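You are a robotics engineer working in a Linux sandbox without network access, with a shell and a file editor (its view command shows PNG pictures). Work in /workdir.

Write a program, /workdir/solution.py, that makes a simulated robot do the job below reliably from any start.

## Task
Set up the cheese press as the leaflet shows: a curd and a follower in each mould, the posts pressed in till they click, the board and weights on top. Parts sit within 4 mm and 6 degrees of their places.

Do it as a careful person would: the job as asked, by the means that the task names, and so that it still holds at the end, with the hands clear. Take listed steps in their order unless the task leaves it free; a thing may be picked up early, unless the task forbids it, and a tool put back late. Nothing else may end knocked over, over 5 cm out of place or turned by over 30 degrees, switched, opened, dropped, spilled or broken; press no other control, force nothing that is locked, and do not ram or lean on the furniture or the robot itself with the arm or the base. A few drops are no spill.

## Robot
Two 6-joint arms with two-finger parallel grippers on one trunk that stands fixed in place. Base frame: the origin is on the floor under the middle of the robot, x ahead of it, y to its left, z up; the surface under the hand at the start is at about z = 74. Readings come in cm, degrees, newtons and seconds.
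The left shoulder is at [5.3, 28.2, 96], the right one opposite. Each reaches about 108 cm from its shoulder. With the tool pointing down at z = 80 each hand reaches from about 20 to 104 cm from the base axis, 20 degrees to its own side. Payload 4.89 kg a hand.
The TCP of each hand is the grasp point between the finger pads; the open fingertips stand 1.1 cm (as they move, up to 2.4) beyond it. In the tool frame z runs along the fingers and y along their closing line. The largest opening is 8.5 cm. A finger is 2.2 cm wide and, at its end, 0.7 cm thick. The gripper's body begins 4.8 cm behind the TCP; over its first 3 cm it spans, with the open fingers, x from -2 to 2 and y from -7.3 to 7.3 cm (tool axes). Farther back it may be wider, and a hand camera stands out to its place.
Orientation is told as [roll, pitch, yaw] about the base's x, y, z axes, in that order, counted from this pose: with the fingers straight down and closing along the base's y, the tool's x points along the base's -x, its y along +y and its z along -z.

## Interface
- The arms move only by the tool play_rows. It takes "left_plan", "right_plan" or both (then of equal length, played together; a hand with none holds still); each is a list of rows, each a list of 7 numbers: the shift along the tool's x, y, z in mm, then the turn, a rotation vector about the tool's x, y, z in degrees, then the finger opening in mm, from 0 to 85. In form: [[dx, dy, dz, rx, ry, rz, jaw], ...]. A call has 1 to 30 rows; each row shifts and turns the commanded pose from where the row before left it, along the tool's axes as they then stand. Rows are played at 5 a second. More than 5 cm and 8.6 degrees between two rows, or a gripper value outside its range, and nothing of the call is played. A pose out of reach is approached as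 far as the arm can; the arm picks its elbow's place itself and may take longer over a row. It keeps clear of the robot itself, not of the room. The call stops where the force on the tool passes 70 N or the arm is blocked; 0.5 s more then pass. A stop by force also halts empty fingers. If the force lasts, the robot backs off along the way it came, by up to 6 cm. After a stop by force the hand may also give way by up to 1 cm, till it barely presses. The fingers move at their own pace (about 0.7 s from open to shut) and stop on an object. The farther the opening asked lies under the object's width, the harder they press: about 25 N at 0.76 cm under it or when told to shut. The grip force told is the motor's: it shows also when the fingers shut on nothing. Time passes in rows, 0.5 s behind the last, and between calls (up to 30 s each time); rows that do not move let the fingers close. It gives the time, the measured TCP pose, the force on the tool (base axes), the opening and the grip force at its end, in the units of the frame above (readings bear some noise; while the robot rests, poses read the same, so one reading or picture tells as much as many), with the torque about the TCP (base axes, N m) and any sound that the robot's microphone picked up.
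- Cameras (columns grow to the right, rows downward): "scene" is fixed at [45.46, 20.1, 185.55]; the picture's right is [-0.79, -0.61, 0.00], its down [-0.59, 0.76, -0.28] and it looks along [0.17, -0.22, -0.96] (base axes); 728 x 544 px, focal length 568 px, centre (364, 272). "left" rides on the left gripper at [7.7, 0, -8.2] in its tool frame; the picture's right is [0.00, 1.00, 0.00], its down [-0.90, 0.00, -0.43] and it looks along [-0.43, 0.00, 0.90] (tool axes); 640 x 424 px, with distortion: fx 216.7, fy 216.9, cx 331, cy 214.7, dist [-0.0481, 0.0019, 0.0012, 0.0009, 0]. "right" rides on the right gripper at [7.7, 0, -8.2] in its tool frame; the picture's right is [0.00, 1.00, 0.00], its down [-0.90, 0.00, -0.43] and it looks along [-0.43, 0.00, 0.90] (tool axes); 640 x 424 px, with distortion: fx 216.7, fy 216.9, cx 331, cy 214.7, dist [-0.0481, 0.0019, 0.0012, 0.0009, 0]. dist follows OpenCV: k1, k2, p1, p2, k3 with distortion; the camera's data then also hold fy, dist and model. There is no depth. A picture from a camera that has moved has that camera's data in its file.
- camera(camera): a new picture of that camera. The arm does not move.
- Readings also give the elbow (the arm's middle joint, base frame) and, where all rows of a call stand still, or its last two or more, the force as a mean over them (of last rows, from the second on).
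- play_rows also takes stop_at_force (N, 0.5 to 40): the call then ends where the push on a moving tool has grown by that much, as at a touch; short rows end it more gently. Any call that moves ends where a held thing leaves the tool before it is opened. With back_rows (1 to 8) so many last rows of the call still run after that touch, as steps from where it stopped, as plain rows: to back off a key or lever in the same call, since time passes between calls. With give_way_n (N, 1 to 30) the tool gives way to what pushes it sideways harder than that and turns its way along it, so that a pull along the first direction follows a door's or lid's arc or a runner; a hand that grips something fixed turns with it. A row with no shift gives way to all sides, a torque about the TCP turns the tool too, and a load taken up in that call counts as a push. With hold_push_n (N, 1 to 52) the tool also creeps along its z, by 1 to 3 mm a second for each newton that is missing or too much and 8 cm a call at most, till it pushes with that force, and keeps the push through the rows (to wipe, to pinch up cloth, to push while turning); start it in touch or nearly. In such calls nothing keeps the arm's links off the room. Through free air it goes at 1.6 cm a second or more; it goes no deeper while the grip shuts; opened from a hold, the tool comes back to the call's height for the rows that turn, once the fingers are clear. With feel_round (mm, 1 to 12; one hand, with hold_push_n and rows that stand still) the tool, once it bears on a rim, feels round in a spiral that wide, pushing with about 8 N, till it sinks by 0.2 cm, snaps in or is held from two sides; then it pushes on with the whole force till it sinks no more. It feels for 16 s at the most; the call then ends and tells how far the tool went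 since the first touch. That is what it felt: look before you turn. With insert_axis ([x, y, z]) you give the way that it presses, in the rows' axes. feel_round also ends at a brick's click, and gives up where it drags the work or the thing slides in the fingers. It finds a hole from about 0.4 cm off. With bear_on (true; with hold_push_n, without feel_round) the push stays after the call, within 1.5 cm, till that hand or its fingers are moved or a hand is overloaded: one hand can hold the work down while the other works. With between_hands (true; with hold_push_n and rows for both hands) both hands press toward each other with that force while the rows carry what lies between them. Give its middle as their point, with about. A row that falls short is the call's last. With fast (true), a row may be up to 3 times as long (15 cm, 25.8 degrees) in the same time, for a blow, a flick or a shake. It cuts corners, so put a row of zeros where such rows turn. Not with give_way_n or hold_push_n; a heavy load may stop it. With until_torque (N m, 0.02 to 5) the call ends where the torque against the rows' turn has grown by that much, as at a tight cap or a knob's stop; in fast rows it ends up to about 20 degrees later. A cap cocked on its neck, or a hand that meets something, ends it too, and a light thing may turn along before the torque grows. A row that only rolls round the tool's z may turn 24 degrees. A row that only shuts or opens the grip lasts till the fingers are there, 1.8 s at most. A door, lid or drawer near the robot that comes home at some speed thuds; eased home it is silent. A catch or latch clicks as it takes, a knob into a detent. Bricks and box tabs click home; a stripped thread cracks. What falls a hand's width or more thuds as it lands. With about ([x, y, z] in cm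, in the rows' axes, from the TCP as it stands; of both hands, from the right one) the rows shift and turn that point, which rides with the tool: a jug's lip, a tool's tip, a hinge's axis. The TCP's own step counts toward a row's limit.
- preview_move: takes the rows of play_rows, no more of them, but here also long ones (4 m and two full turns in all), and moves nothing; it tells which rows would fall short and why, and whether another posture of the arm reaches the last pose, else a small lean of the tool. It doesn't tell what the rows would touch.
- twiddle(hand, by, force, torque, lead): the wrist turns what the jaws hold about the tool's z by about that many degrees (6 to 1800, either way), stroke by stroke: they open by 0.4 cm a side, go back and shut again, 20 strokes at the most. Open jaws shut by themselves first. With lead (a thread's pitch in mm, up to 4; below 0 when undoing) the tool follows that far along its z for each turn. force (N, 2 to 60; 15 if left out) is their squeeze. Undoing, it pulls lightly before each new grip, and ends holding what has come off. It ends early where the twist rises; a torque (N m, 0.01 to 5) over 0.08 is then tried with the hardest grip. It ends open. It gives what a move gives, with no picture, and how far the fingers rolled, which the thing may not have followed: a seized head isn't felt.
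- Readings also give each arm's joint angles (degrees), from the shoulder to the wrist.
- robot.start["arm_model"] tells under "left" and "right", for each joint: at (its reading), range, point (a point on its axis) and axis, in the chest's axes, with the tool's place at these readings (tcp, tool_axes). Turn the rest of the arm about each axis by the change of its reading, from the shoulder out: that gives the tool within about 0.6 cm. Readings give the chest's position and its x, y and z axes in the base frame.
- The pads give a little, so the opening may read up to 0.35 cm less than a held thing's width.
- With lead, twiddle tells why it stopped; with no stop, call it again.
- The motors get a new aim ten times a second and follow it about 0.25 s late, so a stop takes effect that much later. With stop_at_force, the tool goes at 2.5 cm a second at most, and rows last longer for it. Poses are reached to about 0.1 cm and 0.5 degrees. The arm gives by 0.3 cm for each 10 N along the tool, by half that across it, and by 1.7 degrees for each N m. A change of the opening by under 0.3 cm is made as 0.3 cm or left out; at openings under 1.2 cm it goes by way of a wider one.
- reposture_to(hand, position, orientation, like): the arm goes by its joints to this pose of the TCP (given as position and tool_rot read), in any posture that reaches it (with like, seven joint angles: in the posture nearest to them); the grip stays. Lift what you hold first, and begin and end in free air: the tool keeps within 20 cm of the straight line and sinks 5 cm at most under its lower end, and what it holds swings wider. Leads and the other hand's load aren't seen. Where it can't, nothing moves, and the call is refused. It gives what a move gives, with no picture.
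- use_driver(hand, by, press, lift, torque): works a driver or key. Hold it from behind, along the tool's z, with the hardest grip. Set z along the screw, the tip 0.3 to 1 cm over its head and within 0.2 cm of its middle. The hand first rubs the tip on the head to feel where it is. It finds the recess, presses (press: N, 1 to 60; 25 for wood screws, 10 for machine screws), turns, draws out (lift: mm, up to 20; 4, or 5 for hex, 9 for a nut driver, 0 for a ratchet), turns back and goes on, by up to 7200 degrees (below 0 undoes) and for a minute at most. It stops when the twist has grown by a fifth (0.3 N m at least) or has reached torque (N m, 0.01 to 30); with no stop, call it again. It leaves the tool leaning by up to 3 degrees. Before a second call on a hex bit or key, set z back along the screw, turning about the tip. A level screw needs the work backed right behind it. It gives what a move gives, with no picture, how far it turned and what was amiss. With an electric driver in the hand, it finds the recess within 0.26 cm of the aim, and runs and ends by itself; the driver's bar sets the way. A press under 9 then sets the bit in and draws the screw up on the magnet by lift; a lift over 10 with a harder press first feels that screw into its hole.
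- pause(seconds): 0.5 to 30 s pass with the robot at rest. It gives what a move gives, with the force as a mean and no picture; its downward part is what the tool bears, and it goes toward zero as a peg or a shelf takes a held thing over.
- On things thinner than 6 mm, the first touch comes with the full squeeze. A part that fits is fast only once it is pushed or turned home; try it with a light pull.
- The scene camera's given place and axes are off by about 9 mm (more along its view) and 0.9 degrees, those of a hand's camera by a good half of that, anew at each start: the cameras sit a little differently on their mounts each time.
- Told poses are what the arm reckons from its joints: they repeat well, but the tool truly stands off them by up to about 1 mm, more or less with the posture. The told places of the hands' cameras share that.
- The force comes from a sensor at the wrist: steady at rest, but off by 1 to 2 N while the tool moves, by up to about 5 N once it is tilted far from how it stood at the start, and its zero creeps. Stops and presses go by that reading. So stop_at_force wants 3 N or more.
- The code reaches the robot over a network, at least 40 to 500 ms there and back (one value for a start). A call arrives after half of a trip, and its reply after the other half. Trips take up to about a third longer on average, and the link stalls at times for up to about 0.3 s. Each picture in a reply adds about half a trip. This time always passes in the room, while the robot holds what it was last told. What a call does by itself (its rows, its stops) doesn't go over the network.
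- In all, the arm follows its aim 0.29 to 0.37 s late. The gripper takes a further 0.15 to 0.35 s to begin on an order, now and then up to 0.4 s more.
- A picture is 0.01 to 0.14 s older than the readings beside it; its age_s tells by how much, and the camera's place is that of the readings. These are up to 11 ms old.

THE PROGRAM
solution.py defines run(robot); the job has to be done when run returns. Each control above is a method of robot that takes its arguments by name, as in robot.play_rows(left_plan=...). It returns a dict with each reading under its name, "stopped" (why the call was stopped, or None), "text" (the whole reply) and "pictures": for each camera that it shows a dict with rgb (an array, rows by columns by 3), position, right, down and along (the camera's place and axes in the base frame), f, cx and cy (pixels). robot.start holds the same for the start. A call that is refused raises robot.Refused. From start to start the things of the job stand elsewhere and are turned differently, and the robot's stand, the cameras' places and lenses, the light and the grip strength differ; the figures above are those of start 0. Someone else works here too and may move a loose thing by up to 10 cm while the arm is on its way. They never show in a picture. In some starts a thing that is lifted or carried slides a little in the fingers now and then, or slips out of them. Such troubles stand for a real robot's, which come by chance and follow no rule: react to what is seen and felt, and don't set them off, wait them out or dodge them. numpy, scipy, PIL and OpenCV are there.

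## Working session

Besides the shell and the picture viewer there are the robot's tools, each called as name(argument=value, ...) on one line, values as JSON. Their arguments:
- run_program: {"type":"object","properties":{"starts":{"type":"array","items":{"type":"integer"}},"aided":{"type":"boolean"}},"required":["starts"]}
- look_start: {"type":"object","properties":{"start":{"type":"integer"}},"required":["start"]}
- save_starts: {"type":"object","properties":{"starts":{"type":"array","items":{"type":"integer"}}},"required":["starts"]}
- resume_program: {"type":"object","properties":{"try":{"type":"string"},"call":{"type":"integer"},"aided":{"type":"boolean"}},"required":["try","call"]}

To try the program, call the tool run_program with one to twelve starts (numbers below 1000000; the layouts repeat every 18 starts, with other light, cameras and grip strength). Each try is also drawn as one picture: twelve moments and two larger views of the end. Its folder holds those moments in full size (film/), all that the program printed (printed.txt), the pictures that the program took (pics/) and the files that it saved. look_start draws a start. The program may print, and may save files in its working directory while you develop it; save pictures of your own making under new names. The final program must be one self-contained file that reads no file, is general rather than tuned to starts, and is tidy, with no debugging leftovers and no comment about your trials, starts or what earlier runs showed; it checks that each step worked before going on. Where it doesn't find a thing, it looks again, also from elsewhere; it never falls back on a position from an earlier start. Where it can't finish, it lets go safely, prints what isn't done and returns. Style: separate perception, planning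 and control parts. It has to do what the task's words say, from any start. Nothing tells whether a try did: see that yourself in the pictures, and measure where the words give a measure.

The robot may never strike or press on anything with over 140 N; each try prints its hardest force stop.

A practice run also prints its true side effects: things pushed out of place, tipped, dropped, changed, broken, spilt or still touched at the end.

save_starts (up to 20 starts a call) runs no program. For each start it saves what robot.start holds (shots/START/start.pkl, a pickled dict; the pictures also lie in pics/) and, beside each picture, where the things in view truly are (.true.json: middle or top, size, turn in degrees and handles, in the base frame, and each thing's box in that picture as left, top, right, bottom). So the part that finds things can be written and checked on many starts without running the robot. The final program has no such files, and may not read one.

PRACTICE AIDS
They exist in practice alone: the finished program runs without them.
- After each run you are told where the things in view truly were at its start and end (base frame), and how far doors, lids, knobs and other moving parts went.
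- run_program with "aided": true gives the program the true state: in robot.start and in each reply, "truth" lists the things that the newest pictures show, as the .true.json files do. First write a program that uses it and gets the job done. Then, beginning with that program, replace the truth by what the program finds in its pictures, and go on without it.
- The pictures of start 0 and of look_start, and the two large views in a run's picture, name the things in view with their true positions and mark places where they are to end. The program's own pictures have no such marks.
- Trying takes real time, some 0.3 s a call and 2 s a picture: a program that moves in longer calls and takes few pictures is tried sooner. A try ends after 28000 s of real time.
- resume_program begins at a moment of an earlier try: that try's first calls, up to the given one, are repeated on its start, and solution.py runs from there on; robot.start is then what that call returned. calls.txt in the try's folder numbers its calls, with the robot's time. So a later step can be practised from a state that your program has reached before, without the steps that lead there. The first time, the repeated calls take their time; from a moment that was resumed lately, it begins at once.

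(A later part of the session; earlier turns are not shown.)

```bash
cd /workdir && cat src/e_job.py
```

```text
# =============================================================================
# The job
# =============================================================================

CALIBRATION_LOOKS = [(26, 0, 0), (17, 80, 0), (17, 0, 30), (17, -80, 0), (15, 0, -10)]
CLOSE_LOOKS = [(17, 0, 25), (17, 50, 0), (17, -50, 0)]
TOUR = [(0.15, 0.3), (0.15, 0.8), (0.38, 0.8), (0.38, 0.3),
        (0.62, 0.3), (0.62, 0.8), (0.85, 0.8), (0.85, 0.3)]
TOUR_CHANGES = [(0.0, 34), (0.09, 42), (-0.09, 37)]
NUDGES = [np.zeros((1, 3)), np.zeros((1, 3)), circle(0.15, 0, count=6), circle(0.32, 0, count=10)]
ATTEMPTS = 9


class Job:
    def __init__(self, robot):
        scene = Camera(robot, "scene")
        self.overhead = scene if tilt(scene.first.told) > 148 else None
        self.hands = {hand.arm: hand for hand in (Hand(robot, "left"), Hand(robot, "right"))}
        self.bench = None
        self.doubt = 3.0        # how far off the map may be; 0 once the cameras are calibrated
        self.vain_tours = 0     # how many surveys in a row have left something missing
        self.done = []          # the seats that are finished

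    # ---- moving about ----

    def terrain(self):
        return Terrain(self.bench.things if self.bench else [], self.doubt)

    def tools(self):
        return {arm: hand.pose for arm, hand in self.hands.items()}

    def nearest_hand(self, point):
        return min(self.hands.values(), key=lambda hand: norm(hand.arm.shoulder - point))

    def travel(self, hand, goal, opening=None):
        """Brings a hand over everything to the goal, or as near above it as there is room."""
        for other in self.hands.values():
            if other is not hand and goal is not hand.arm.home:
                self.park(other)
        width = round(max(hand.width, opening or 0), 1)
        path = plan_path(hand.arm, self.terrain(), hand.pose, goal, width, hand.load)
        if path is None:
            raise Trouble(f"there is no free way for the {hand.side} arm")
        if opening is not None and opening != hand.opening:
            hand.follow([path.pop(0)])
            hand.open_to(opening)
        hand.follow(path, pace=3.0 if hand.load else 4.5)

    def park(self, hand):
        if norm(hand.pose[:3, 3] - hand.arm.home[:3, 3]) > 3:
            self.travel(hand, hand.arm.home)

    def look_at(self, hand, target, *how):
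        pose = plan_look(hand.arm, self.terrain(), target, *how)
        if pose is None:
            return None
        self.travel(hand, pose, opening=8.5)
        return hand.look()

    # ---- finding things ----

    def overview(self):
        """A view of the whole table; by a raised hand if the fixed camera isn't overhead."""
        if self.overhead is None:
            hand = next(iter(self.hands.values()))
            self.travel(hand, LOOKOUT, opening=8.5)
            return hand.look()
        for hand in self.hands.values():
            self.park(hand)
        return self.overhead.look()

    def look_around(self):
        """Views of the whole table by the hands' cameras, from elsewhere after a vain tour."""
        low, high = self.bench.table.min(0), self.bench.table.max(0)
        aside, height = TOUR_CHANGES[self.vain_tours % len(TOUR_CHANGES)]
        if self.doubt or BOARD in self.bench.missing():     # it may be lying on top of the posts
            height += 7
        for across, ahead in TOUR:
            target = np.append(low + (high - low) * (ahead, across + aside), TABLE_Z)
            view = self.look_at(self.nearest_hand(target), target, height)
            if view is not None:
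                yield view

    def survey(self):
        """Brings the map up to date from above, then has the hands look for what is missing."""
        view = self.overview()
        if self.bench is None or not self.bench.seats:
            self.bench = Bench(view)
            if self.bench.missing():
                self.bench.add_standing([view, *self.look_around()], (0.65, 0.35))
        else:
            self.bench.drop_gone(view)
            self.bench.follow_base(view)
            views = [view, *self.look_around()]
            self.bench.review(views)
            for thing in self.bench.loose(*STOCK):
                if thing.fallen:
                    self.study(thing, nearest_views(views, thing.middle))
        self.vain_tours = self.vain_tours + 1 if self.bench.missing() else 0

    def study(self, thing, views):
        """Makes sure from close by how a fallen thing lies."""
        hand = self.nearest_hand(thing.middle)
        close = filter(None, (self.look_at(hand, thing.middle, *how) for how in CLOSE_LOOKS))
        found = right_way_round([*views, *close], thing, self.bench.things)
        thing.pose = found.pose
        if found.refuted:
            self.bench.things.remove(thing)

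    def calibrate(self, hand):
        """Works out how a hand's camera and the overhead one sit, from views of the base."""
        base = self.bench.base.thing
        if base is None:
            raise Trouble("the base is nowhere to be seen")
        views = [self.look_at(hand, base.middle, *how) for how in CALIBRATION_LOOKS]
        views = [view for view in views if view is not None]
        if not views:
            raise Trouble("the base cannot be looked at from close by")
        mount, marks, others, agreement = fit_hand_mount(views, base, self.bench.things)
        if min(agreement) < 0.7:
            raise Trouble("the views of the base do not agree")
        hand.camera.mount = mount
        if self.overhead is not None:
            overview = self.overview()
            overview.pose = marks[0].pose @ inverse(base.pose) @ overview.pose
            mount, _, agreement = fit_mount([overview], marks, others, FIXED, WIDE)
            if min(agreement) < 0.7:
                raise Trouble("the view from above does not agree with the close ones")
            self.overhead.mount = mount
        self.survey()
        return gap_to_front(views, marks[0])

    # ---- the steps for one part ----

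    def choose(self, seat):
        """A part for a seat, a fallen one first, and where it goes: there, or to a better place."""
        parts = self.bench.loose(seat.shape)
        if not parts or (seat.shape in self.bench.missing() and self.vain_tours < 3):
            raise Trouble(f"a {seat.shape.name} is nowhere to be seen")
        standing = [part for part in parts if not part.fallen]
        for group in [[part] for part in parts if part.fallen] + [standing]:
            terrains = {part: Terrain(without(part, self.bench.things)) for part in group}
            plans = [plan_transfer(self.tools(), part, seat.pose, terrain)
                     for part, terrain in terrains.items()]
            if any(plans):
                return min(filter(None, plans), key=lambda plan: plan.cost), seat
            for part, terrain in terrains.items():
                spots = self.bench.free_spots(self.overview(), part)
                spot = plan_relay(self.tools(), part, seat.pose, terrain, spots)
                if spot is not None:
                    return plan_transfer(self.tools(), part, spot, terrain), Seat(seat.shape, spot)
            if any(map(self.shove, group)):
                raise Trouble(f"a {seat.shape.name} was hemmed in and had to be pushed free")
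        raise Trouble(f"no {seat.shape.name} can be brought to its place")

    def shove(self, thing):
        """Pushes a thing along the table to where it can be taken; tells if there was a way."""
        plan = plan_shove(self.tools(), thing, without(thing, self.bench.things), self.bench.table)
        if plan is None:
            return False
        hand, (_, start, way) = self.hands[plan[0]], plan
        self.travel(hand, start, opening=0.0)
        if not hand.feel_down(start[2, 3], 5, step=0.5):
            hand.feel_along(way, 8, step=0.5)
            thing.pose = shift(*(hand.pose - start)[:2, 3]) @ thing.pose
        self.travel(hand, hand.pose)
        return True

    def observe(self, hand, thing, least_match):
        """Looks at a loose thing from close by; tells how far it is from where it was thought."""
        view, before = hand.look(), thing.middle
        found = locate([view], thing, self.bench.things)
        if found.match < least_match:
            self.bench.things.remove(thing)
            raise Trouble(f"the {thing.shape.name} is not where it was seen")
        thing.pose = found.pose
        for gone in self.bench.drop_gone(view):
            raise Trouble(f"a {gone.shape.name} has left its place")
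        return norm(thing.middle - before)

    def pick(self, plan, seat):
        """Takes the plan's thing, following it if it is moved; gives the plan as carried out."""
        thing, name = plan.thing, plan.thing.shape.name
        for _ in range(4):
            hand = self.hands[plan.arm]
            self.travel(hand, plan.pick, plan.grip.approach)
            self.observe(hand, thing, 0.45)
            terrain = Terrain(without(thing, self.bench.things))
            plan = plan_transfer({plan.arm: hand.pose}, thing, seat.pose, terrain)
            if plan is None:
                break
            hold = inverse(thing.pose) @ plan.pick
            self.travel(hand, plan.pick, plan.grip.approach)
            blocked = hand.feel_down(plan.pick[2, 3], 5, step=0.5)
            if self.observe(hand, thing, 0.25) > 0.4:
                continue
            if blocked and hand.pose[2, 3] > plan.pick[2, 3] + 0.4:
                break
            spun = aligned(thing.shape.period, hand.pose @ inverse(hold), thing.pose)
            hand.adjust(spun @ hold, np.zeros(3))
            if not hand.grasp(thing, plan.grip):
                hand.open_to(plan.grip.approach)
                break
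            self.bench.things.remove(thing)
            thing.pose = spun
            return replace(plan, pick=hand.pose)
        thing.misses += (hand.pose[:3, 1],)
        raise Trouble(f"the {name} could not be taken")

    def aim(self, hand, seat):
        """The tool's pose that puts the load in the seat, from a picture that shows both."""
        if hand.load is None:
            raise Trouble(f"the {seat.shape.name} has slipped out of the fingers")
        view = hand.look()
        pads = shift(z=fingertip(hand.width) - 0.9)
        hand.load = locate_held(view, hand.load, pads, self.bench.things)
        if hand.load.refuted:
            raise Trouble(f"the {seat.shape.name} has shifted in the fingers")
        held = Thing(seat.shape, view.tool @ hand.load.pose)
        if seat.support is not None and not self.bench.refit(view, seat, [held]):
            raise Trouble("the press is not where it was")
        return aligned(seat.shape.period, held.pose, seat.pose) @ inverse(hand.load.pose)

    def line_up(self, hand, seat):
        """Brings the load just over its guides; gives the tool's pose for the seated load."""
        for _ in range(5):
            goal = self.aim(hand, seat)
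            hover = goal[2, 3] + seat.entry + 0.5
            high = hand.pose[2, 3] > hover + 0.4
            above = shift(z=max(hand.pose[2, 3], hover) - goal[2, 3]) @ goal
            if hand.adjust(above, hand.load.pose[:3, 3]) and not high:
                break
            if high and hand.feel_down(hover, 6, step=0.5):
                hand.rise(1)
                break
        return goal

    def gauge(self, hand, seat):
        """Learns how far a post has slid in the fingers by setting it on the wood by its socket."""
        outward = seat.pose[:2, 3] - self.bench.base.thing.middle[:2]
        hand.rise(2)
        hand.move_to(shift(*1.5 * outward / norm(outward)) @ hand.pose)
        surface = seat.pose[2, 3] + TENON + hand.pose[2, 3] - (hand.pose @ hand.load.pose)[2, 3]
        if hand.feel_down(surface - 1.0, 4, step=0.2) and hand.load is not None:
            slide = shift(z=surface - hand.pose[2, 3])
            hand.load.pose = inverse(hand.pose) @ slide @ hand.pose @ hand.load.pose
        hand.rise(0.8)

    def insert(self, hand, grip, seat, nudges):
        """Lowers the load into the seat, trying each nudge aside; tells whether it went in."""
        goal = self.line_up(hand, seat)
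        start, height = hand.pose, goal[2, 3]
        if seat.shape is CURD:      # the fingers don't fit into a mould, so it slides the rest
            height = raised_clear(self.terrain(), goal, [grip.width], 6.0)[2, 3]
        for nudge in nudges:
            hand.move_to(shift(*nudge) @ start)
            if seat.shape is CURD:
                inside = not hand.feel_down(height, 4) or hand.pose[2, 3] < height + 0.6
            else:
                inside = hand.sink_to(height)
            if seat.shape is PAN and seat.support:      # on a rail it just swivels in the fingers
                hand.rub(0.25)
            if inside or seat.shape is PAN or not seat.entry:
                return True
            hand.rise(start[2, 3] - hand.pose[2, 3])
        return False

    def put(self, plan, seat):
        """Carries the load to the seat and lets go of it there."""
        hand, load = self.hands[plan.arm], plan.load
        hand.rise(2, pace=0.6)
        seated = aligned(seat.shape.period, plan.place @ load.pose, seat.pose)
        self.travel(hand, shift(z=seat.entry + 1.5) @ seated @ inverse(load.pose))
        for nudges in NUDGES:
            if self.insert(hand, plan.grip, seat, nudges):
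                hand.open_to(plan.grip.release)
                return
            if seat.shape is POST:
                self.gauge(hand, seat)
        raise Trouble(f"the {seat.shape.name} does not go into its place")

    def check(self, hand, seat):
        """Lifts the hand off a part that it has set down, and looks whether that sits right."""
        others, thing = list(self.bench.things), Thing(seat.shape, seat.pose)
        self.bench.things.append(thing)
        self.travel(hand, hand.pose)
        view = hand.look()
        if seat.support is not None:
            self.bench.refit(view, seat, [thing])
        found, right = seat.inspect([view], others)
        self.bench.things = others + [found] if found else others
        if not right:
            raise Trouble(f"the {seat.shape.name} does not sit right")
        seat.thing = found

    def press_home(self, post):
        """Presses a post down with shut fingertips till it clicks."""
        plan = plan_press(self.tools(), post, self.bench.things)
        if plan is None:
            raise Trouble("the top of a post is out of reach")
        hand, top = self.hands[plan[0]], plan[1]
        self.travel(hand, top, opening=0.0)
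        for force in (50, 60):
            if hand.feel_down(top[2, 3] - 0.6, 5) and not hand.clicked:
                hand.press(force)
            hand.rise(1)
            if hand.clicked:
                return
        raise Trouble("a post did not click")

    def fill(self, seat):
        """Brings a part to the seat, by way of a place on the table if need be."""
        for _ in range(3):
            if seat.thing is not None:
                break
            plan, target = self.choose(seat)
            plan = self.pick(plan, target)
            hand = self.hands[plan.arm]
            try:
                self.put(plan, target)
            finally:
                if hand.load is not None:
                    racked = seat.shape is POST and not plan.thing.fallen
                    origin = Seat(seat.shape, plan.thing.pose, TENON * racked)
                    self.put(replace(plan, place=plan.pick), origin)
                    self.bench.things.append(plan.thing)
            self.check(hand, target)
        if seat.thing is None:
            raise Trouble(f"the {seat.shape.name} cannot be brought to its place")
        if seat.shape is POST and not any(hand.clicked for hand in self.hands.values()):
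            self.press_home(seat.thing)
        for hand in self.hands.values():
            hand.clicked = False
        self.done.append(seat)

    # ---- the whole ----

    def let_go(self):
        """Sets down whatever the hands still hold, and lifts them clear."""
        for hand in self.hands.values():
            if hand.gripping:
                hand.feel_down(TABLE_Z + 2, 5)
                hand.open_to(min(hand.width + 1.5, 8.5))
            if hand.pose[2, 3] < hand.arm.home[2, 3] - 6:
                hand.rise(5)

    def insist(self, step, *arguments):
        """Runs a step; after any trouble it takes a fresh look at the table and tries again."""
        for attempt in range(ATTEMPTS):
            try:
                if attempt:
                    self.let_go()
                    self.survey()
                return step(*arguments)
            except Trouble as trouble:
                print(f"Trouble: {trouble}.")
        raise Trouble("a step failed too often")

    def build(self):
        self.insist(self.survey)
        for hand in self.hands.values():
            base_pose = self.insist(self.calibrate, hand)
        self.bench.base.thing.pose, self.doubt = base_pose, 0.0
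        self.bench.seats = press_seats(self.bench.base)
        for seat in self.bench.seats:
            self.insist(self.fill, seat)

    def withdraw(self):
        self.let_go()
        for hand in self.hands.values():
            self.park(hand)

    def report(self):
        seats = self.bench.seats if self.bench else []
        left = [seat.shape.name for seat in seats if seat not in self.done]
        if seats and not left:
            return "The cheese press is set up."
        return f"Not done: {', '.join(left) or 'any part of the press'}."


def run(robot):
    job = Job(robot)
    for stage in (job.build, job.withdraw):
        try:
            stage()
        except Trouble as trouble:
            print(f"Stopped: {trouble}.")
    print(job.report())
```

run_program(starts=[214,323,341,377,369,217,361,358,386,327,343,338], aided=true)

```text
start 214: the program ran to its end; ended at 632 s after 272 calls; force stops 0; side effects: none; picture: runs/030_start214/film.png
truly, at the start (base frame, cm): cheese press base middle [75.0, 4.4, 75.8], turned -92.0 degrees; drip pan middle [86.0, -19.7, 75.0], turned 0.0 degrees; cheese mould middle [63.6, -39.8, 77.3], turned 13.0 degrees; curd round middle [60.2, 7.3, 76.0], turned -169.0 degrees; follower middle [75.6, -46.3, 76.9], turned 83.0 degrees; cheese mould middle [62.2, -30.6, 77.3], turned -79.0 degrees; curd round middle [81.3, -32.1, 76.0], turned 69.0 degrees; follower middle [72.4, -14.2, 76.9], turned -30.0 degrees; pressing board middle [74.0, 31.9, 76.4], turned -92.0 degrees; iron weight middle [63.9, 50.8, 75.3], turned -83.0 degrees; iron weight middle [60.6, 39.2, 75.3], turned -27.0 degrees; iron weight middle [60.2, 18.4, 75.3], turned 58.0 degrees; press post middle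 [87.4, 35.8, 83.1], turned -91.0 degrees; press post middle [87.3, 30.8, 83.1], turned -91.0 degrees; press post middle [87.2, 25.8, 83.1], turned -91.0 degrees; press post middle [87.1, 20.8, 83.1], turned -91.0 degrees
truly, at the end (base frame, cm): cheese press base middle [75.0, 4.4, 75.8], turned -92.0 degrees; drip pan middle [86.0, -19.7, 75.0], turned 0.0 degrees; cheese mould middle [63.6, -39.8, 77.3], turned 13.0 degrees; curd round middle [60.2, 7.3, 76.0], turned -169.0 degrees; follower middle [75.6, -46.3, 76.9], turned 83.0 degrees; cheese mould middle [62.2, -30.6, 77.3], turned -79.0 degrees; curd round middle [81.3, -32.1, 76.0], turned 69.0 degrees; follower middle [72.4, -14.2, 76.9], turned -30.0 degrees; pressing board middle [74.0, 31.9, 76.4], turned -92.0 degrees; iron weight middle [63.9, 50.8, 75.3], turned -83.0 degrees; iron weight middle [60.6, 39.2, 75.3], turned -27.0 degrees; iron weight middle [60.2, 18.4, 75.3], turned 58.0 degrees; press post middle [87.4, 35.8, 83.1], turned -91.0 degrees; press post middle [87.3, 30.8, 83.1], turned -91.0 degrees; press post middle [87.2, 25.8, 83.1], turned -91.0 degrees; press post middle [87.1, 20.8, 83.1], turned -91.0 degrees
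[32] Trouble: the view from above does not agree with the close ones.
[62] Trouble: the view from above does not agree with the close ones.
[92] Trouble: the view from above does not agree with the close ones.
[122] Trouble: the view from above does not agree with the close ones.
[152] Trouble: the view from above does not agree with the close ones.
[182] Trouble: the view from above does not agree with the close ones.
[212] Trouble: the view from above does not agree with the close ones.
[242] Trouble: the view from above does not agree with the close ones.
[272] Trouble: the view from above does not agree with the close ones.
[272] Stopped: a step failed too often.
[272] Not done: any part of the press.
calls 273 pics 135 cpu 103 snaps 0

start 323: the program ran to its end; ended at 802 s after 390 calls; force stops 0; side effects: none; picture: runs/030_start323/film.png
truly, at the start (base frame, cm): cheese press base middle [71.2, -10.2, 75.8], turned -85.0 degrees; drip pan middle [77.6, -49.0, 75.0], turned 128.0 degrees; cheese mould middle [63.1, -30.1, 77.3], turned -102.0 degrees; curd round middle [51.2, -4.8, 76.0], turned -81.0 degrees; follower middle [51.4, -46.5, 76.9], turned -42.0 degrees; cheese mould middle [60.5, -44.6, 77.3], turned -85.0 degrees; curd round middle [48.3, -36.2, 76.8], turned 5.0 degrees; follower middle [57.2, -57.4, 76.9], turned 103.0 degrees; pressing board middle [63.5, 17.0, 76.4], turned -90.0 degrees; iron weight middle [70.8, 35.2, 75.3], turned 119.0 degrees; iron weight middle [51.0, 20.7, 75.3], turned 99.0 degrees; iron weight middle [54.0, -15.7, 75.3], turned 139.0 degrees; press post middle [75.8, 26.3, 83.1], turned -89.0 degrees; press post middle [75.9, 21.3, 83.1], turned -89.0 degrees; press post middle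 [76.0, 16.3, 83.1], turned -89.0 degrees; press post middle [76.1, 11.3, 83.1], turned -89.0 degrees
truly, at the end (base frame, cm): cheese press base middle [71.2, -10.2, 75.8], turned -85.0 degrees; drip pan middle [69.0, -10.5, 78.0], turned -85.0 degrees; cheese mould middle [71.6, -14.1, 80.7], turned -96.0 degrees; follower middle [71.6, -14.1, 84.7], turned -36.0 degrees; cheese mould middle [70.9, -6.5, 80.7], turned -22.0 degrees; follower middle [70.9, -6.4, 84.7], turned 109.0 degrees; pressing board middle [71.3, -10.2, 90.0], turned -85.0 degrees; iron weight middle [71.9, -16.3, 90.3], turned 110.0 degrees; iron weight middle [70.8, -4.2, 90.3], turned 43.0 degrees; iron weight middle [71.4, -10.3, 90.3], turned 128.0 degrees; press post middle [67.6, -20.4, 83.6], turned -86.0 degrees; press post middle [65.9, -0.8, 83.6], turned -100.0 degrees; press post middle [74.9, -0.1, 83.6], turned -55.0 degrees; press post middle [76.5, -19.6, 83.6], turned -115.0 degrees
[390] The cheese press is set up.
calls 391 pics 102 cpu 52 snaps 4

start 341: the program ran to its end; ended at 1006 s after 508 calls; force stops 0; side effects: none; picture: runs/030_start341/film.png
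truly, at the start (base frame, cm): cheese press base middle [71.2, -10.2, 75.8], turned -85.0 degrees; drip pan middle [77.6, -49.0, 75.0], turned 128.0 degrees; cheese mould middle [63.1, -30.1, 77.3], turned -102.0 degrees; curd round middle [51.2, -4.8, 76.0], turned -81.0 degrees; follower middle [51.4, -46.5, 76.9], turned -42.0 degrees; cheese mould middle [60.5, -44.6, 77.3], turned -85.0 degrees; curd round middle [48.3, -36.2, 76.8], turned 5.0 degrees; follower middle [57.2, -57.4, 76.9], turned 103.0 degrees; pressing board middle [63.5, 17.0, 76.4], turned -90.0 degrees; iron weight middle [70.8, 35.2, 75.3], turned 119.0 degrees; iron weight middle [51.0, 20.7, 75.3], turned 99.0 degrees; iron weight middle [54.0, -15.7, 75.3], turned 139.0 degrees; press post middle [75.8, 26.3, 83.1], turned -89.0 degrees; press post middle [75.9, 21.3, 83.1], turned -89.0 degrees; press post middle [76.0, 16.3, 83.1], turned -89.0 degrees; press post middle [76.1, 11.3, 83.1], turned -89.0 degrees
truly, at the end (base frame, cm): cheese press base middle [71.2, -10.2, 75.8], turned -85.0 degrees; drip pan middle [68.9, -10.5, 78.0], turned -85.0 degrees; cheese mould middle [71.4, -14.0, 80.7], turned -96.0 degrees; follower middle [71.5, -14.0, 84.7], turned -42.0 degrees; cheese mould middle [70.8, -6.4, 80.7], turned -37.0 degrees; follower middle [70.9, -6.4, 84.7], turned 153.0 degrees; pressing board middle [71.2, -10.2, 90.0], turned -85.0 degrees; iron weight middle [71.7, -16.2, 90.3], turned 110.0 degrees; iron weight middle [70.6, -4.1, 90.3], turned 32.0 degrees; iron weight middle [71.1, -10.2, 90.3], turned 140.0 degrees; press post middle [67.5, -20.4, 83.6], turned -90.0 degrees; press post middle [65.9, -0.9, 83.6], turned -105.0 degrees; press post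 middle [74.8, -0.1, 83.6], turned -47.0 degrees; press post middle [76.5, -19.6, 83.6], turned -130.0 degrees
[81] Trouble: a move was stopped in row 6 (right hand): the held thing left the tool; the
[160] Trouble: a move was stopped in row 10 (right hand): the held thing left the tool; th
[237] Trouble: a move was stopped in row 11 (right hand): the held thing left the tool; th
[442] Trouble: a move was stopped in row 5 (left hand): the held thing left the tool; the 
[508] The cheese press is set up.
calls 509 pics 137 cpu 70 snaps 4

start 377: the program ran to its end; ended at 784 s after 385 calls; force stops 0; side effects: none; picture: runs/030_start377/film.png
truly, at the start (base frame, cm): cheese press base middle [71.2, -10.2, 75.8], turned -85.0 degrees; drip pan middle [77.6, -49.0, 75.0], turned 128.0 degrees; cheese mould middle [63.1, -30.1, 77.3], turned -102.0 degrees; curd round middle [51.2, -4.8, 76.0], turned -81.0 degrees; follower middle [51.4, -46.5, 76.9], turned -42.0 degrees; cheese mould middle [60.5, -44.6, 77.3], turned -85.0 degrees; curd round middle [48.3, -36.2, 76.8], turned 5.0 degrees; follower middle [57.2, -57.4, 76.9], turned 103.0 degrees; pressing board middle [63.5, 17.0, 76.4], turned -90.0 degrees; iron weight middle [70.8, 35.2, 75.3], turned 119.0 degrees; iron weight middle [51.0, 20.7, 75.3], turned 99.0 degrees; iron weight middle [54.0, -15.7, 75.3], turned 139.0 degrees; press post middle [75.8, 26.3, 83.1], turned -89.0 degrees; press post middle [75.9, 21.3, 83.1], turned -89.0 degrees; press post middle [76.0, 16.3, 83.1], turned -89.0 degrees; press post middle [76.1, 11.3, 83.1], turned -89.0 degrees
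truly, at the end (base frame, cm): cheese press base middle [71.2, -10.2, 75.8], turned -85.0 degrees; drip pan middle [69.0, -10.4, 78.0], turned -85.0 degrees; cheese mould middle [71.5, -13.9, 80.7], turned -97.0 degrees; follower middle [71.5, -13.8, 84.7], turned -37.0 degrees; cheese mould middle [70.9, -6.5, 80.7], turned -22.0 degrees; follower middle [70.9, -6.5, 84.7], turned 109.0 degrees; pressing board middle [71.2, -10.2, 90.0], turned -85.0 degrees; iron weight middle [71.8, -16.1, 90.3], turned 109.0 degrees; iron weight middle [70.7, -4.1, 90.3], turned 42.0 degrees; iron weight middle [71.2, -10.2, 90.3], turned 127.0 degrees; press post middle [74.9, -0.1, 83.6], turned -40.0 degrees; press post middle [67.6, -20.4, 83.6], turned -86.0 degrees; press post middle [65.9, -0.8, 83.6], turned -100.0 degrees; press post middle [76.6, -19.6, 83.6], turned -115.0 degrees
[385] The cheese press is set up.
calls 386 pics 98 cpu 51 snaps 4

start 369: the program ran to its end; ended at 1063 s after 464 calls; force stops 0; side effects: cp curd0 broken; picture: runs/030_start369/film.png
truly, at the start (base frame, cm): cheese press base middle [72.7, -0.4, 75.8], turned -110.0 degrees; drip pan middle [73.5, -26.9, 75.0], turned 170.0 degrees; cheese mould middle [56.6, 8.4, 77.3], turned -92.0 degrees; curd round middle [47.5, -38.1, 76.0], turned -144.0 degrees; follower middle [60.5, -19.8, 76.9], turned -5.0 degrees; cheese mould middle [53.1, -51.6, 77.3], turned 87.0 degrees; curd round middle [49.8, -22.6, 76.8], turned -139.0 degrees; follower middle [63.1, -39.4, 76.9], turned -81.0 degrees; pressing board middle [63.5, 27.0, 76.4], turned -90.0 degrees; iron weight middle [84.7, 37.7, 75.3], turned -114.0 degrees; iron weight middle [54.5, 44.3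, 75.3], turned 163.0 degrees; iron weight middle [50.9, 17.0, 75.3], turned 57.0 degrees; press post middle [75.8, 35.7, 83.1], turned -90.0 degrees; press post middle [75.8, 30.7, 83.1], turned -90.0 degrees; press post middle [75.7, 25.7, 83.1], turned -90.0 degrees; press post middle [75.7, 20.7, 83.1], turned -90.0 degrees
truly, at the end (base frame, cm): cheese press base middle [72.6, -0.4, 75.8], turned -110.0 degrees; drip pan middle [70.4, 0.4, 78.0], turned -110.0 degrees; cheese mould middle [73.9, 3.2, 80.7], turned -97.0 degrees; cheese mould middle [71.2, -4.0, 80.7], turned 123.0 degrees; follower middle [71.2, -4.0, 84.7], turned -74.0 degrees; pressing board middle [72.7, -0.3, 90.0], turned -110.0 degrees; iron weight middle [70.6, -6.0, 90.3], turned -91.0 degrees; iron weight middle [74.9, 5.4, 90.3], turned -140.0 degrees; iron weight middle [72.6, -0.3, 90.3], turned 54.0 degrees; press post middle [73.5, -11.1, 83.6], turned -94.0 degrees; press post middle [80.3, 7.3, 83.6], turned -39.0 degrees; press post middle [65.0, -8.0, 83.6], turned -95.0 degrees; press post middle [71.8, 10.4, 83.6], turned -36.0 degrees
[184] Trouble: the curd could not be taken.
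[464] The cheese press is set up.
calls 465 pics 127 cpu 58 snaps 4

start 217: the program ran to its end; ended at 930 s after 454 calls; force stops 0; side effects: none; picture: runs/030_start217/film.png
truly, at the start (base frame, cm): cheese press base middle [73.4, -2.4, 75.8], turned 84.0 degrees; drip pan middle [93.8, -23.3, 75.0], turned -174.0 degrees; cheese mould middle [53.8, -3.0, 77.3], turned -128.0 degrees; curd round middle [53.3, -11.8, 76.8], turned 84.0 degrees; follower middle [56.1, -33.6, 76.9], turned -43.0 degrees; cheese mould middle [70.1, -25.7, 77.3], turned -69.0 degrees; curd round middle [59.1, -46.3, 76.0], turned 154.0 degrees; follower middle [77.4, -37.0, 76.9], turned -143.0 degrees; pressing board middle [71.2, 34.1, 76.4], turned -94.0 degrees; iron weight middle [55.8, 47.5, 75.3], turned 37.0 degrees; iron weight middle [53.1, 30.2, 75.3], turned 40.0 degrees; iron weight middle [58.1, 11.4, 75.3], turned -79.0 degrees; press post middle [83.6, 44.0, 83.1], turned -88.0 degrees; press post middle [83.8, 39.0, 83.1], turned -88.0 degrees; press post middle [83.9, 34.0, 83.1], turned -88.0 degrees; press post middle [84.1, 29.0, 83.1], turned -88.0 degrees
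truly, at the end (base frame, cm): cheese press base middle [75.9, 3.0, 75.8], turned 88.0 degrees; drip pan middle [78.2, 3.0, 78.0], turned 87.0 degrees; cheese mould middle [76.1, 6.9, 80.7], turned -123.0 degrees; follower middle [76.1, 6.8, 84.7], turned -29.0 degrees; cheese mould middle [75.8, -0.8, 80.7], turned -17.0 degrees; follower middle [75.9, -0.9, 84.7], turned -155.0 degrees; pressing board middle [75.9, 3.0, 90.0], turned -92.0 degrees; iron weight middle [76.2, 9.1, 90.3], turned -56.0 degrees; iron weight middle [75.7, -3.1, 90.3], turned 84.0 degrees; iron weight middle [75.9, 3.0, 90.3], turned -67.0 degrees; press post middle [80.8, 12.7, 83.6], turned -51.0 degrees; press post middle [80.1, -6.9, 83.6], turned -89.0 degrees; press post middle [71.8, 13.0, 83.6], turned -50.0 degrees; press post middle [71.1, -6.6, 83.6], turned -94.0 degrees
[258] Trouble: a move was stopped in row 5 (left hand): the held thing left the tool; the 
[454] The cheese press is set up.
calls 455 pics 126 cpu 74 snaps 4

start 361: the program ran to its end; ended at 906 s after 449 calls; force stops 0; side effects: none; picture: runs/030_start361/film.png
truly, at the start (base frame, cm): cheese press base middle [73.4, -2.4, 75.8], turned 84.0 degrees; drip pan middle [93.8, -23.3, 75.0], turned -174.0 degrees; cheese mould middle [53.8, -3.0, 77.3], turned -128.0 degrees; curd round middle [53.3, -11.8, 76.8], turned 84.0 degrees; follower middle [56.1, -33.6, 76.9], turned -43.0 degrees; cheese mould middle [70.1, -25.7, 77.3], turned -69.0 degrees; curd round middle [59.1, -46.3, 76.0], turned 154.0 degrees; follower middle [77.4, -37.0, 76.9], turned -143.0 degrees; pressing board middle [71.2, 34.1, 76.4], turned -94.0 degrees; iron weight middle [55.8,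 47.5, 75.3], turned 37.0 degrees; iron weight middle [53.1, 30.2, 75.3], turned 40.0 degrees; iron weight middle [58.1, 11.4, 75.3], turned -79.0 degrees; press post middle [83.6, 44.0, 83.1], turned -88.0 degrees; press post middle [83.8, 39.0, 83.1], turned -88.0 degrees; press post middle [83.9, 34.0, 83.1], turned -88.0 degrees; press post middle [84.1, 29.0, 83.1], turned -88.0 degrees
truly, at the end (base frame, cm): cheese press base middle [73.4, -2.4, 75.8], turned 84.0 degrees; drip pan middle [75.8, -2.6, 78.0], turned 84.0 degrees; cheese mould middle [73.9, 1.3, 80.7], turned -121.0 degrees; cheese mould middle [73.2, -6.1, 80.7], turned -18.0 degrees; follower middle [73.2, -6.1, 84.7], turned -135.0 degrees; pressing board middle [73.4, -2.4, 90.0], turned -96.0 degrees; iron weight middle [74.0, 3.6, 90.3], turned -59.0 degrees; iron weight middle [72.8, -8.5, 90.3], turned 79.0 degrees; iron weight middle [73.4, -2.4, 90.3], turned -85.0 degrees; press post middle [77.0, -12.6, 83.6], turned -96.0 degrees; press post middle [69.9, 7.8, 83.6], turned -51.0 degrees; press post middle [68.0, -11.7, 83.6], turned -97.0 degrees; press post middle [78.9, 6.9, 83.6], turned -40.0 degrees
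[128] Trouble: the mould is not where it was seen.
[449] The cheese press is set up.
calls 450 pics 125 cpu 58 snaps 4

start 358: the program ran to its end; ended at 734 s after 364 calls; force stops 0; side effects: none; picture: runs/030_start358/film.png
truly, at the start (base frame, cm): cheese press base middle [75.0, 4.4, 75.8], turned -92.0 degrees; drip pan middle [86.0, -19.7, 75.0], turned 0.0 degrees; cheese mould middle [63.6, -39.8, 77.3], turned 13.0 degrees; curd round middle [60.2, 7.3, 76.0], turned -169.0 degrees; follower middle [75.6, -46.3, 76.9], turned 83.0 degrees; cheese mould middle [62.2, -30.6, 77.3], turned -79.0 degrees; curd round middle [81.3, -32.1, 76.0], turned 69.0 degrees; follower middle [72.4, -14.2, 76.9], turned -30.0 degrees; pressing board middle [74.0, 31.9, 76.4], turned -92.0 degrees; iron weight middle [63.9, 50.8, 75.3], turned -83.0 degrees; iron weight middle [60.6, 39.2, 75.3], turned -27.0 degrees; iron weight middle [60.2, 18.4, 75.3], turned 58.0 degrees; press post middle [87.4, 35.8, 83.1], turned -91.0 degrees; press post middle [87.3, 30.8, 83.1], turned -91.0 degrees; press post middle [87.2, 25.8, 83.1], turned -91.0 degrees; press post middle [87.1, 20.8, 83.1], turned -91.0 degrees
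truly, at the end (base frame, cm): cheese press base middle [74.9, 4.4, 75.8], turned -92.0 degrees; drip pan middle [72.7, 4.4, 78.0], turned -92.0 degrees; cheese mould middle [75.1, 8.2, 80.7], turned 70.0 degrees; follower middle [74.9, 0.5, 84.7], turned 81.0 degrees; cheese mould middle [74.9, 0.5, 80.7], turned -51.0 degrees; follower middle [75.1, 8.2, 84.7], turned -18.0 degrees; pressing board middle [75.0, 4.4, 90.0], turned -92.0 degrees; iron weight middle [74.9, -1.7, 90.3], turned -85.0 degrees; iron weight middle [75.2, 10.4, 90.3], turned -87.0 degrees; iron weight middle [75.1, 4.4, 90.3], turned 39.0 degrees; press post middle [70.2, -5.3, 83.6], turned -92.0 degrees; press post middle [70.7, 14.3, 83.6], turned -166.0 degrees; press post middle [79.2, -5.5, 83.6], turned -136.0 degrees; press post middle [79.7, 14.1, 83.6], turned -166.0 degrees
[364] The cheese press is set up.
calls 365 pics 89 cpu 45 snaps 4

start 386: the program ran to its end; ended at 770 s after 373 calls; force stops 0; side effects: none; picture: runs/030_start386/film.png
truly, at the start (base frame, cm): cheese press base middle [68.8, -6.2, 75.8], turned 69.0 degrees; drip pan middle [86.1, -32.3, 75.0], turned -77.0 degrees; cheese mould middle [67.8, -26.3, 77.3], turned -65.0 degrees; curd round middle [49.3, -19.7, 76.8], turned 42.0 degrees; follower middle [59.2, -45.0, 76.9], turned 4.0 degrees; cheese mould middle [69.9, -37.9, 77.3], turned -124.0 degrees; curd round middle [64.1, -54.9, 76.0], turned -137.0 degrees; follower middle [51.3, -40.3, 76.9], turned -88.0 degrees; pressing board middle [60.9, 24.8, 76.4], turned -90.0 degrees; iron weight middle [49.3, 14.3, 75.3], turned -110.0 degrees; iron weight middle [61.8, 46.4, 75.3], turned 28.0 degrees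; iron weight middle [52.0, -8.9, 75.3], turned 139.0 degrees; press post middle [80.0, 32.1, 83.1], turned -108.0 degrees; press post middle [78.4, 27.3, 83.1], turned -108.0 degrees; press post middle [76.9, 22.6, 83.1], turned -108.0 degrees; press post middle [75.3, 17.8, 83.1], turned -108.0 degrees
truly, at the end (base frame, cm): cheese press base middle [68.8, -6.2, 75.8], turned 69.0 degrees; drip pan middle [70.9, -7.0, 78.0], turned 69.0 degrees; cheese mould middle [70.0, -2.6, 80.7], turned -64.0 degrees; follower middle [67.4, -9.8, 84.7], turned 13.0 degrees; cheese mould middle [67.5, -9.8, 80.7], turned -97.0 degrees; pressing board middle [68.8, -6.2, 90.0], turned -111.0 degrees; iron weight middle [66.7, -11.8, 90.3], turned -85.0 degrees; iron weight middle [71.0, -0.5, 90.3], turned 83.0 degrees; iron weight middle [68.8, -6.2, 90.3], turned 146.0 degrees; press post middle [76.5, 1.4, 83.6], turned 172.0 degrees; press post middle [69.5, -17.0, 83.6], turned 160.0 degrees; press post middle [68.0, 4.6, 83.6], turned 175.0 degrees; press post middle [61.1, -13.8, 83.6], turned -127.0 degrees
[373] The cheese press is set up.
calls 374 pics 95 cpu 42 snaps 4

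start 327: the program ran to its end; ended at 1265 s after 658 calls; force stops 0; side effects: none; picture: runs/030_start327/film.png
truly, at the start (base frame, cm): cheese press base middle [69.1, -4.5, 75.8], turned -90.0 degrees; drip pan middle [81.7, -42.0, 75.0], turned 85.0 degrees; cheese mould middle [78.2, -25.1, 77.3], turned -92.0 degrees; curd round middle [67.9, -52.8, 76.0], turned 148.0 degrees; follower middle [55.1, -52.1, 76.9], turned -111.0 degrees; cheese mould middle [67.5, -23.9, 77.3], turned -51.0 degrees; curd round middle [48.7, -33.7, 76.4], turned -41.0 degrees; follower middle [49.6, -41.8, 76.9], turned 105.0 degrees; pressing board middle [63.5, 22.0, 76.4], turned -90.0 degrees; iron weight middle [52.1, 4.7, 75.3], turned 120.0 degrees; iron weight middle [54.8, 39.0, 75.3], turned 78.0 degrees; iron weight middle [49.4, -7.8, 75.3], turned 59.0 degrees; press post middle [75.2, 28.8, 83.1], turned -75.0 degrees; press post middle [76.4, 24.0, 83.1], turned -75.0 degrees; press post middle [77.7, 19.2, 83.1], turned -75.0 degrees; press post middle [79.0, 14.3, 83.1], turned -75.0 degrees
truly, at the end (base frame, cm): cheese press base middle [69.2, -4.6, 75.8], turned -89.0 degrees; drip pan middle [67.0, -4.6, 78.0], turned -89.0 degrees; cheese mould middle [69.3, -0.8, 80.7], turned -62.0 degrees; follower middle [69.3, -0.7, 84.7], turned -110.0 degrees; cheese mould middle [69.4, -8.3, 80.7], turned -47.0 degrees; follower middle [69.4, -8.3, 84.7], turned 104.0 degrees; pressing board middle [69.2, -4.5, 90.0], turned -89.0 degrees; iron weight middle [69.1, 1.6, 90.3], turned 64.0 degrees; iron weight middle [69.2, -10.6, 90.3], turned 79.0 degrees; iron weight middle [69.1, -4.5, 90.3], turned 51.0 degrees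; press post middle [73.9, -14.3, 83.6], turned -81.0 degrees; press post middle [64.6, 5.2, 83.6], turned -73.0 degrees; press post middle [73.6, 5.3, 83.6], turned -44.0 degrees; press post middle [64.9, -14.4, 83.6], turned -85.0 degrees
[106] Trouble: the curd has slipped out of the fingers.
[141] Trouble: a curd has left its place.
[175] Trouble: a curd has left its place.
[214] Trouble: a curd has left its place.
[263] Trouble: the curd could not be taken.
[297] Trouble: the curd is not where it was seen.
[331] Trouble: the curd is not where it was seen.
[658] The cheese press is set up.
calls 659 pics 203 cpu 157 snaps 4

start 343: the program ran to its end; ended at 775 s after 426 calls; force stops 0; side effects: none; picture: runs/030_start343/film.png
truly, at the start (base frame, cm): cheese press base middle [73.4, -2.4, 75.8], turned 84.0 degrees; drip pan middle [93.8, -23.3, 75.0], turned -174.0 degrees; cheese mould middle [53.8, -3.0, 77.3], turned -128.0 degrees; curd round middle [53.3, -11.7, 76.8], turned 84.0 degrees; follower middle [56.1, -33.6, 76.9], turned -43.0 degrees; cheese mould middle [70.1, -25.7, 77.3], turned -69.0 degrees; curd round middle [59.1, -46.3, 76.0], turned 154.0 degrees; follower middle [77.4, -37.0, 76.9], turned -143.0 degrees; pressing board middle [71.2, 34.1, 76.4], turned -94.0 degrees; iron weight middle [55.8, 47.5, 75.3], turned 37.0 degrees; iron weight middle [53.1, 30.2, 75.3], turned 40.0 degrees; iron weight middle [58.1, 11.4, 75.3], turned -79.0 degrees; press post middle [83.6, 44.0, 83.1], turned -88.0 degrees; press post middle [83.8, 39.0, 83.1], turned -88.0 degrees; press post middle [83.9, 34.0, 83.1], turned -88.0 degrees; press post middle [84.1, 29.0, 83.1], turned -88.0 degrees
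truly, at the end (base frame, cm): cheese press base middle [73.3, -2.5, 75.8], turned 85.0 degrees; drip pan middle [75.7, -2.7, 78.0], turned 85.0 degrees; cheese mould middle [73.6, 1.4, 80.7], turned -128.0 degrees; cheese mould middle [72.9, -6.2, 80.7], turned -49.0 degrees; follower middle [72.9, -6.2, 84.7], turned -134.0 degrees; pressing board middle [73.3, -2.5, 90.0], turned -95.0 degrees; iron weight middle [73.8, 3.5, 90.3], turned -46.0 degrees; iron weight middle [72.7, -8.6, 90.3], turned 70.0 degrees; iron weight middle [73.3, -2.6, 90.3], turned -65.0 degrees; press post middle [76.9, -12.7, 83.6], turned -79.0 degrees; press post middle [69.6, 7.6, 83.6], turned -37.0 degrees; press post middle [67.9, -11.9, 83.6], turned -96.0 degrees; press post middle [78.6, 6.9, 83.6], turned -49.0 degrees
[54] Trouble: the mould is not where it was seen.
[380] Trouble: a move was stopped in row 21 (left hand): the held thing left the tool; the
[426] The cheese press is set up.
calls 427 pics 113 cpu 49 snaps 4

start 338: the program ran to its end; ended at 750 s after 387 calls; force stops 0; side effects: none; picture: runs/030_start338/film.png
truly, at the start (base frame, cm): cheese press base middle [90.9, -11.4, 75.8], turned -83.0 degrees; drip pan middle [103.2, -49.1, 75.0], turned 80.0 degrees; cheese mould middle [76.7, -8.0, 77.3], turned 107.0 degrees; curd round middle [79.4, -44.0, 76.0], turned -103.0 degrees; follower middle [91.5, -31.1, 76.9], turned 56.0 degrees; cheese mould middle [67.2, -50.2, 77.3], turned -103.0 degrees; curd round middle [68.6, -30.1, 76.8], turned 96.0 degrees; follower middle [89.8, -56.2, 76.9], turned 86.0 degrees; pressing board middle [78.2, 17.2, 76.4], turned -95.0 degrees; iron weight middle [65.4, 6.9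, 75.3], turned 71.0 degrees; iron weight middle [64.0, -2.0, 75.3], turned -23.0 degrees; iron weight middle [66.6, -13.7, 75.3], turned -35.0 degrees; press post middle [90.5, 26.1, 83.1], turned -86.0 degrees; press post middle [90.9, 21.1, 83.1], turned -86.0 degrees; press post middle [91.2, 16.1, 83.1], turned -86.0 degrees; press post middle [91.6, 11.1, 83.1], turned -86.0 degrees
truly, at the end (base frame, cm): cheese press base middle [90.9, -11.5, 75.8], turned -83.0 degrees; drip pan middle [88.6, -11.7, 78.0], turned -83.0 degrees; cheese mould middle [91.4, -15.3, 80.7], turned 102.0 degrees; follower middle [91.3, -15.2, 84.7], turned 61.0 degrees; cheese mould middle [90.5, -7.6, 80.7], turned -39.0 degrees; follower middle [90.6, -7.6, 84.7], turned 90.0 degrees; pressing board middle [90.9, -11.4, 90.0], turned -83.0 degrees; iron weight middle [90.9, -11.4, 90.3], turned 93.0 degrees; iron weight middle [90.2, -5.3, 90.3], turned -1.0 degrees; iron weight middle [91.7, -17.4, 90.3], turned -30.0 degrees; press post middle [94.1, -1.2, 83.6], turned -54.0 degrees; press post middle [87.6, -21.7, 83.6], turned -84.0 degrees; press post middle [85.2, -2.3, 83.6], turned -97.0 degrees; press post middle [96.5, -20.6, 83.6], turned -99.0 degrees
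[387] The cheese press is set up.
calls 388 pics 97 cpu 61 snaps 4
```

```bash
cd /workdir && ./lq 030_start214 0 64 | cut -c1-220 | head -90; ls runs/030_start214/pics | head -20
```

```text
[30] fit_mount < fit_hand_mount [-0.12 0.29 0.23] [-0.08 0.05 -0.56] agree [1. 1. 1. 1. 1.] base m0.00 at [75. 4.46 75.8] t0.0 ERR [-0. 0.06 0.] tilt 0 dyaw -1
[30] fit_mount < fit_hand_mount [-0.12 0.29 0.23] [-0.08 0.05 -0.56] agree [1. 1. 1. 1. 1.] base m0.00 at [75. 4.46 75.8] t0.0 ERR [-0. 0.06 0.] tilt 0 dyaw -1
[30] fit_mount < fit_hand_mount [-0.12 0.29 0.23] [-0.08 0.05 -0.56] agree [1. 1. 1. 1. 1.] base m0.00 at [75. 4.46 75.8] t0.0 ERR [-0. 0.06 0.] tilt 0 dyaw -1
[30] fit_hand_mount base m1.00 at [75. 4.46 75.8] t0.0 ERR [-0. 0.06 0.] tilt 0 dyaw -179.7
[30] fit_hand_mount board m0.08 at [71.59 30.74 76.4] t0.0 ERR [-2.41 -1.16 -0.] tilt 0 dyaw 2.0
[30] fit_mount < fit_hand_mount [-0.12 0.29 0.23] [-0.08 0.05 -0.56] agree [1. 1. 1. 1. 1.] base m0.00 at [75. 4.46 75.8] t0.0 ERR [-0. 0.06 0.] tilt 0 dyaw -1
[32] fit_mount < calibrate [0.25 -0.14 0.1] [0.28 0.45 -0.18] agree [0.26] base m0.00 at [75. 4.46 75.8] t0.0 ERR [-0. 0.06 0.] tilt 0 dyaw -179.7
[32] PRINT Trouble: the view from above does not agree with the close ones.
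[60] fit_mount < fit_hand_mount [-0.15 0.29 0.23] [-0.09 0.1 -0.63] agree [1. 1. 0.98 1. 1.] base m0.00 at [74.99 4.45 75.8] t0.0 ERR [-0.01 0.05 0.] tilt 0 dy
[60] fit_mount < fit_hand_mount [-0.15 0.29 0.23] [-0.09 0.1 -0.63] agree [1. 1. 0.98 1. 1.] base m0.00 at [74.99 4.45 75.8] t0.0 ERR [-0.01 0.05 0.] tilt 0 dy
[60] fit_mount < fit_hand_mount [-0.15 0.29 0.23] [-0.09 0.1 -0.63] agree [1. 1. 0.98 1. 1.] base m0.00 at [74.99 4.45 75.8] t0.0 ERR [-0.01 0.05 0.] tilt 0 dy
[60] fit_hand_mount base m1.00 at [74.99 4.45 75.8] t0.0 ERR [-0.01 0.05 0.] tilt 0 dyaw -179.6
[60] fit_hand_mount board m0.13 at [71.18 30.94 76.4] t0.0 ERR [-2.82 -0.96 -0.] tilt 0 dyaw 0.4
[60] fit_mount < fit_hand_mount [-0.15 0.29 0.23] [-0.09 0.1 -0.63] agree [1. 1. 0.98 1. 1.] base m0.00 at [74.99 4.45 75.8] t0.0 ERR [-0.01 0.05 0.] tilt 0 dy
[62] fit_mount < calibrate [0.06 -0.04 0.08] [0.11 0.14 0.08] agree [0.32] base m0.00 at [74.99 4.45 75.8] t0.0 ERR [-0.01 0.05 0.] tilt 0 dyaw -179.6
[62] PRINT Trouble: the view from above does not agree with the close ones.
000_left.json
000_left.png
000_right.json
000_right.png
000_scene.json
000_scene.png
004_scene.json
004_scene.png
007_right.json
007_right.png
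009_right.json
009_right.png
012_right.json
012_right.png
014_right.json
014_right.png
018_left.json
018_left.png
021_left.json
021_left.png
```

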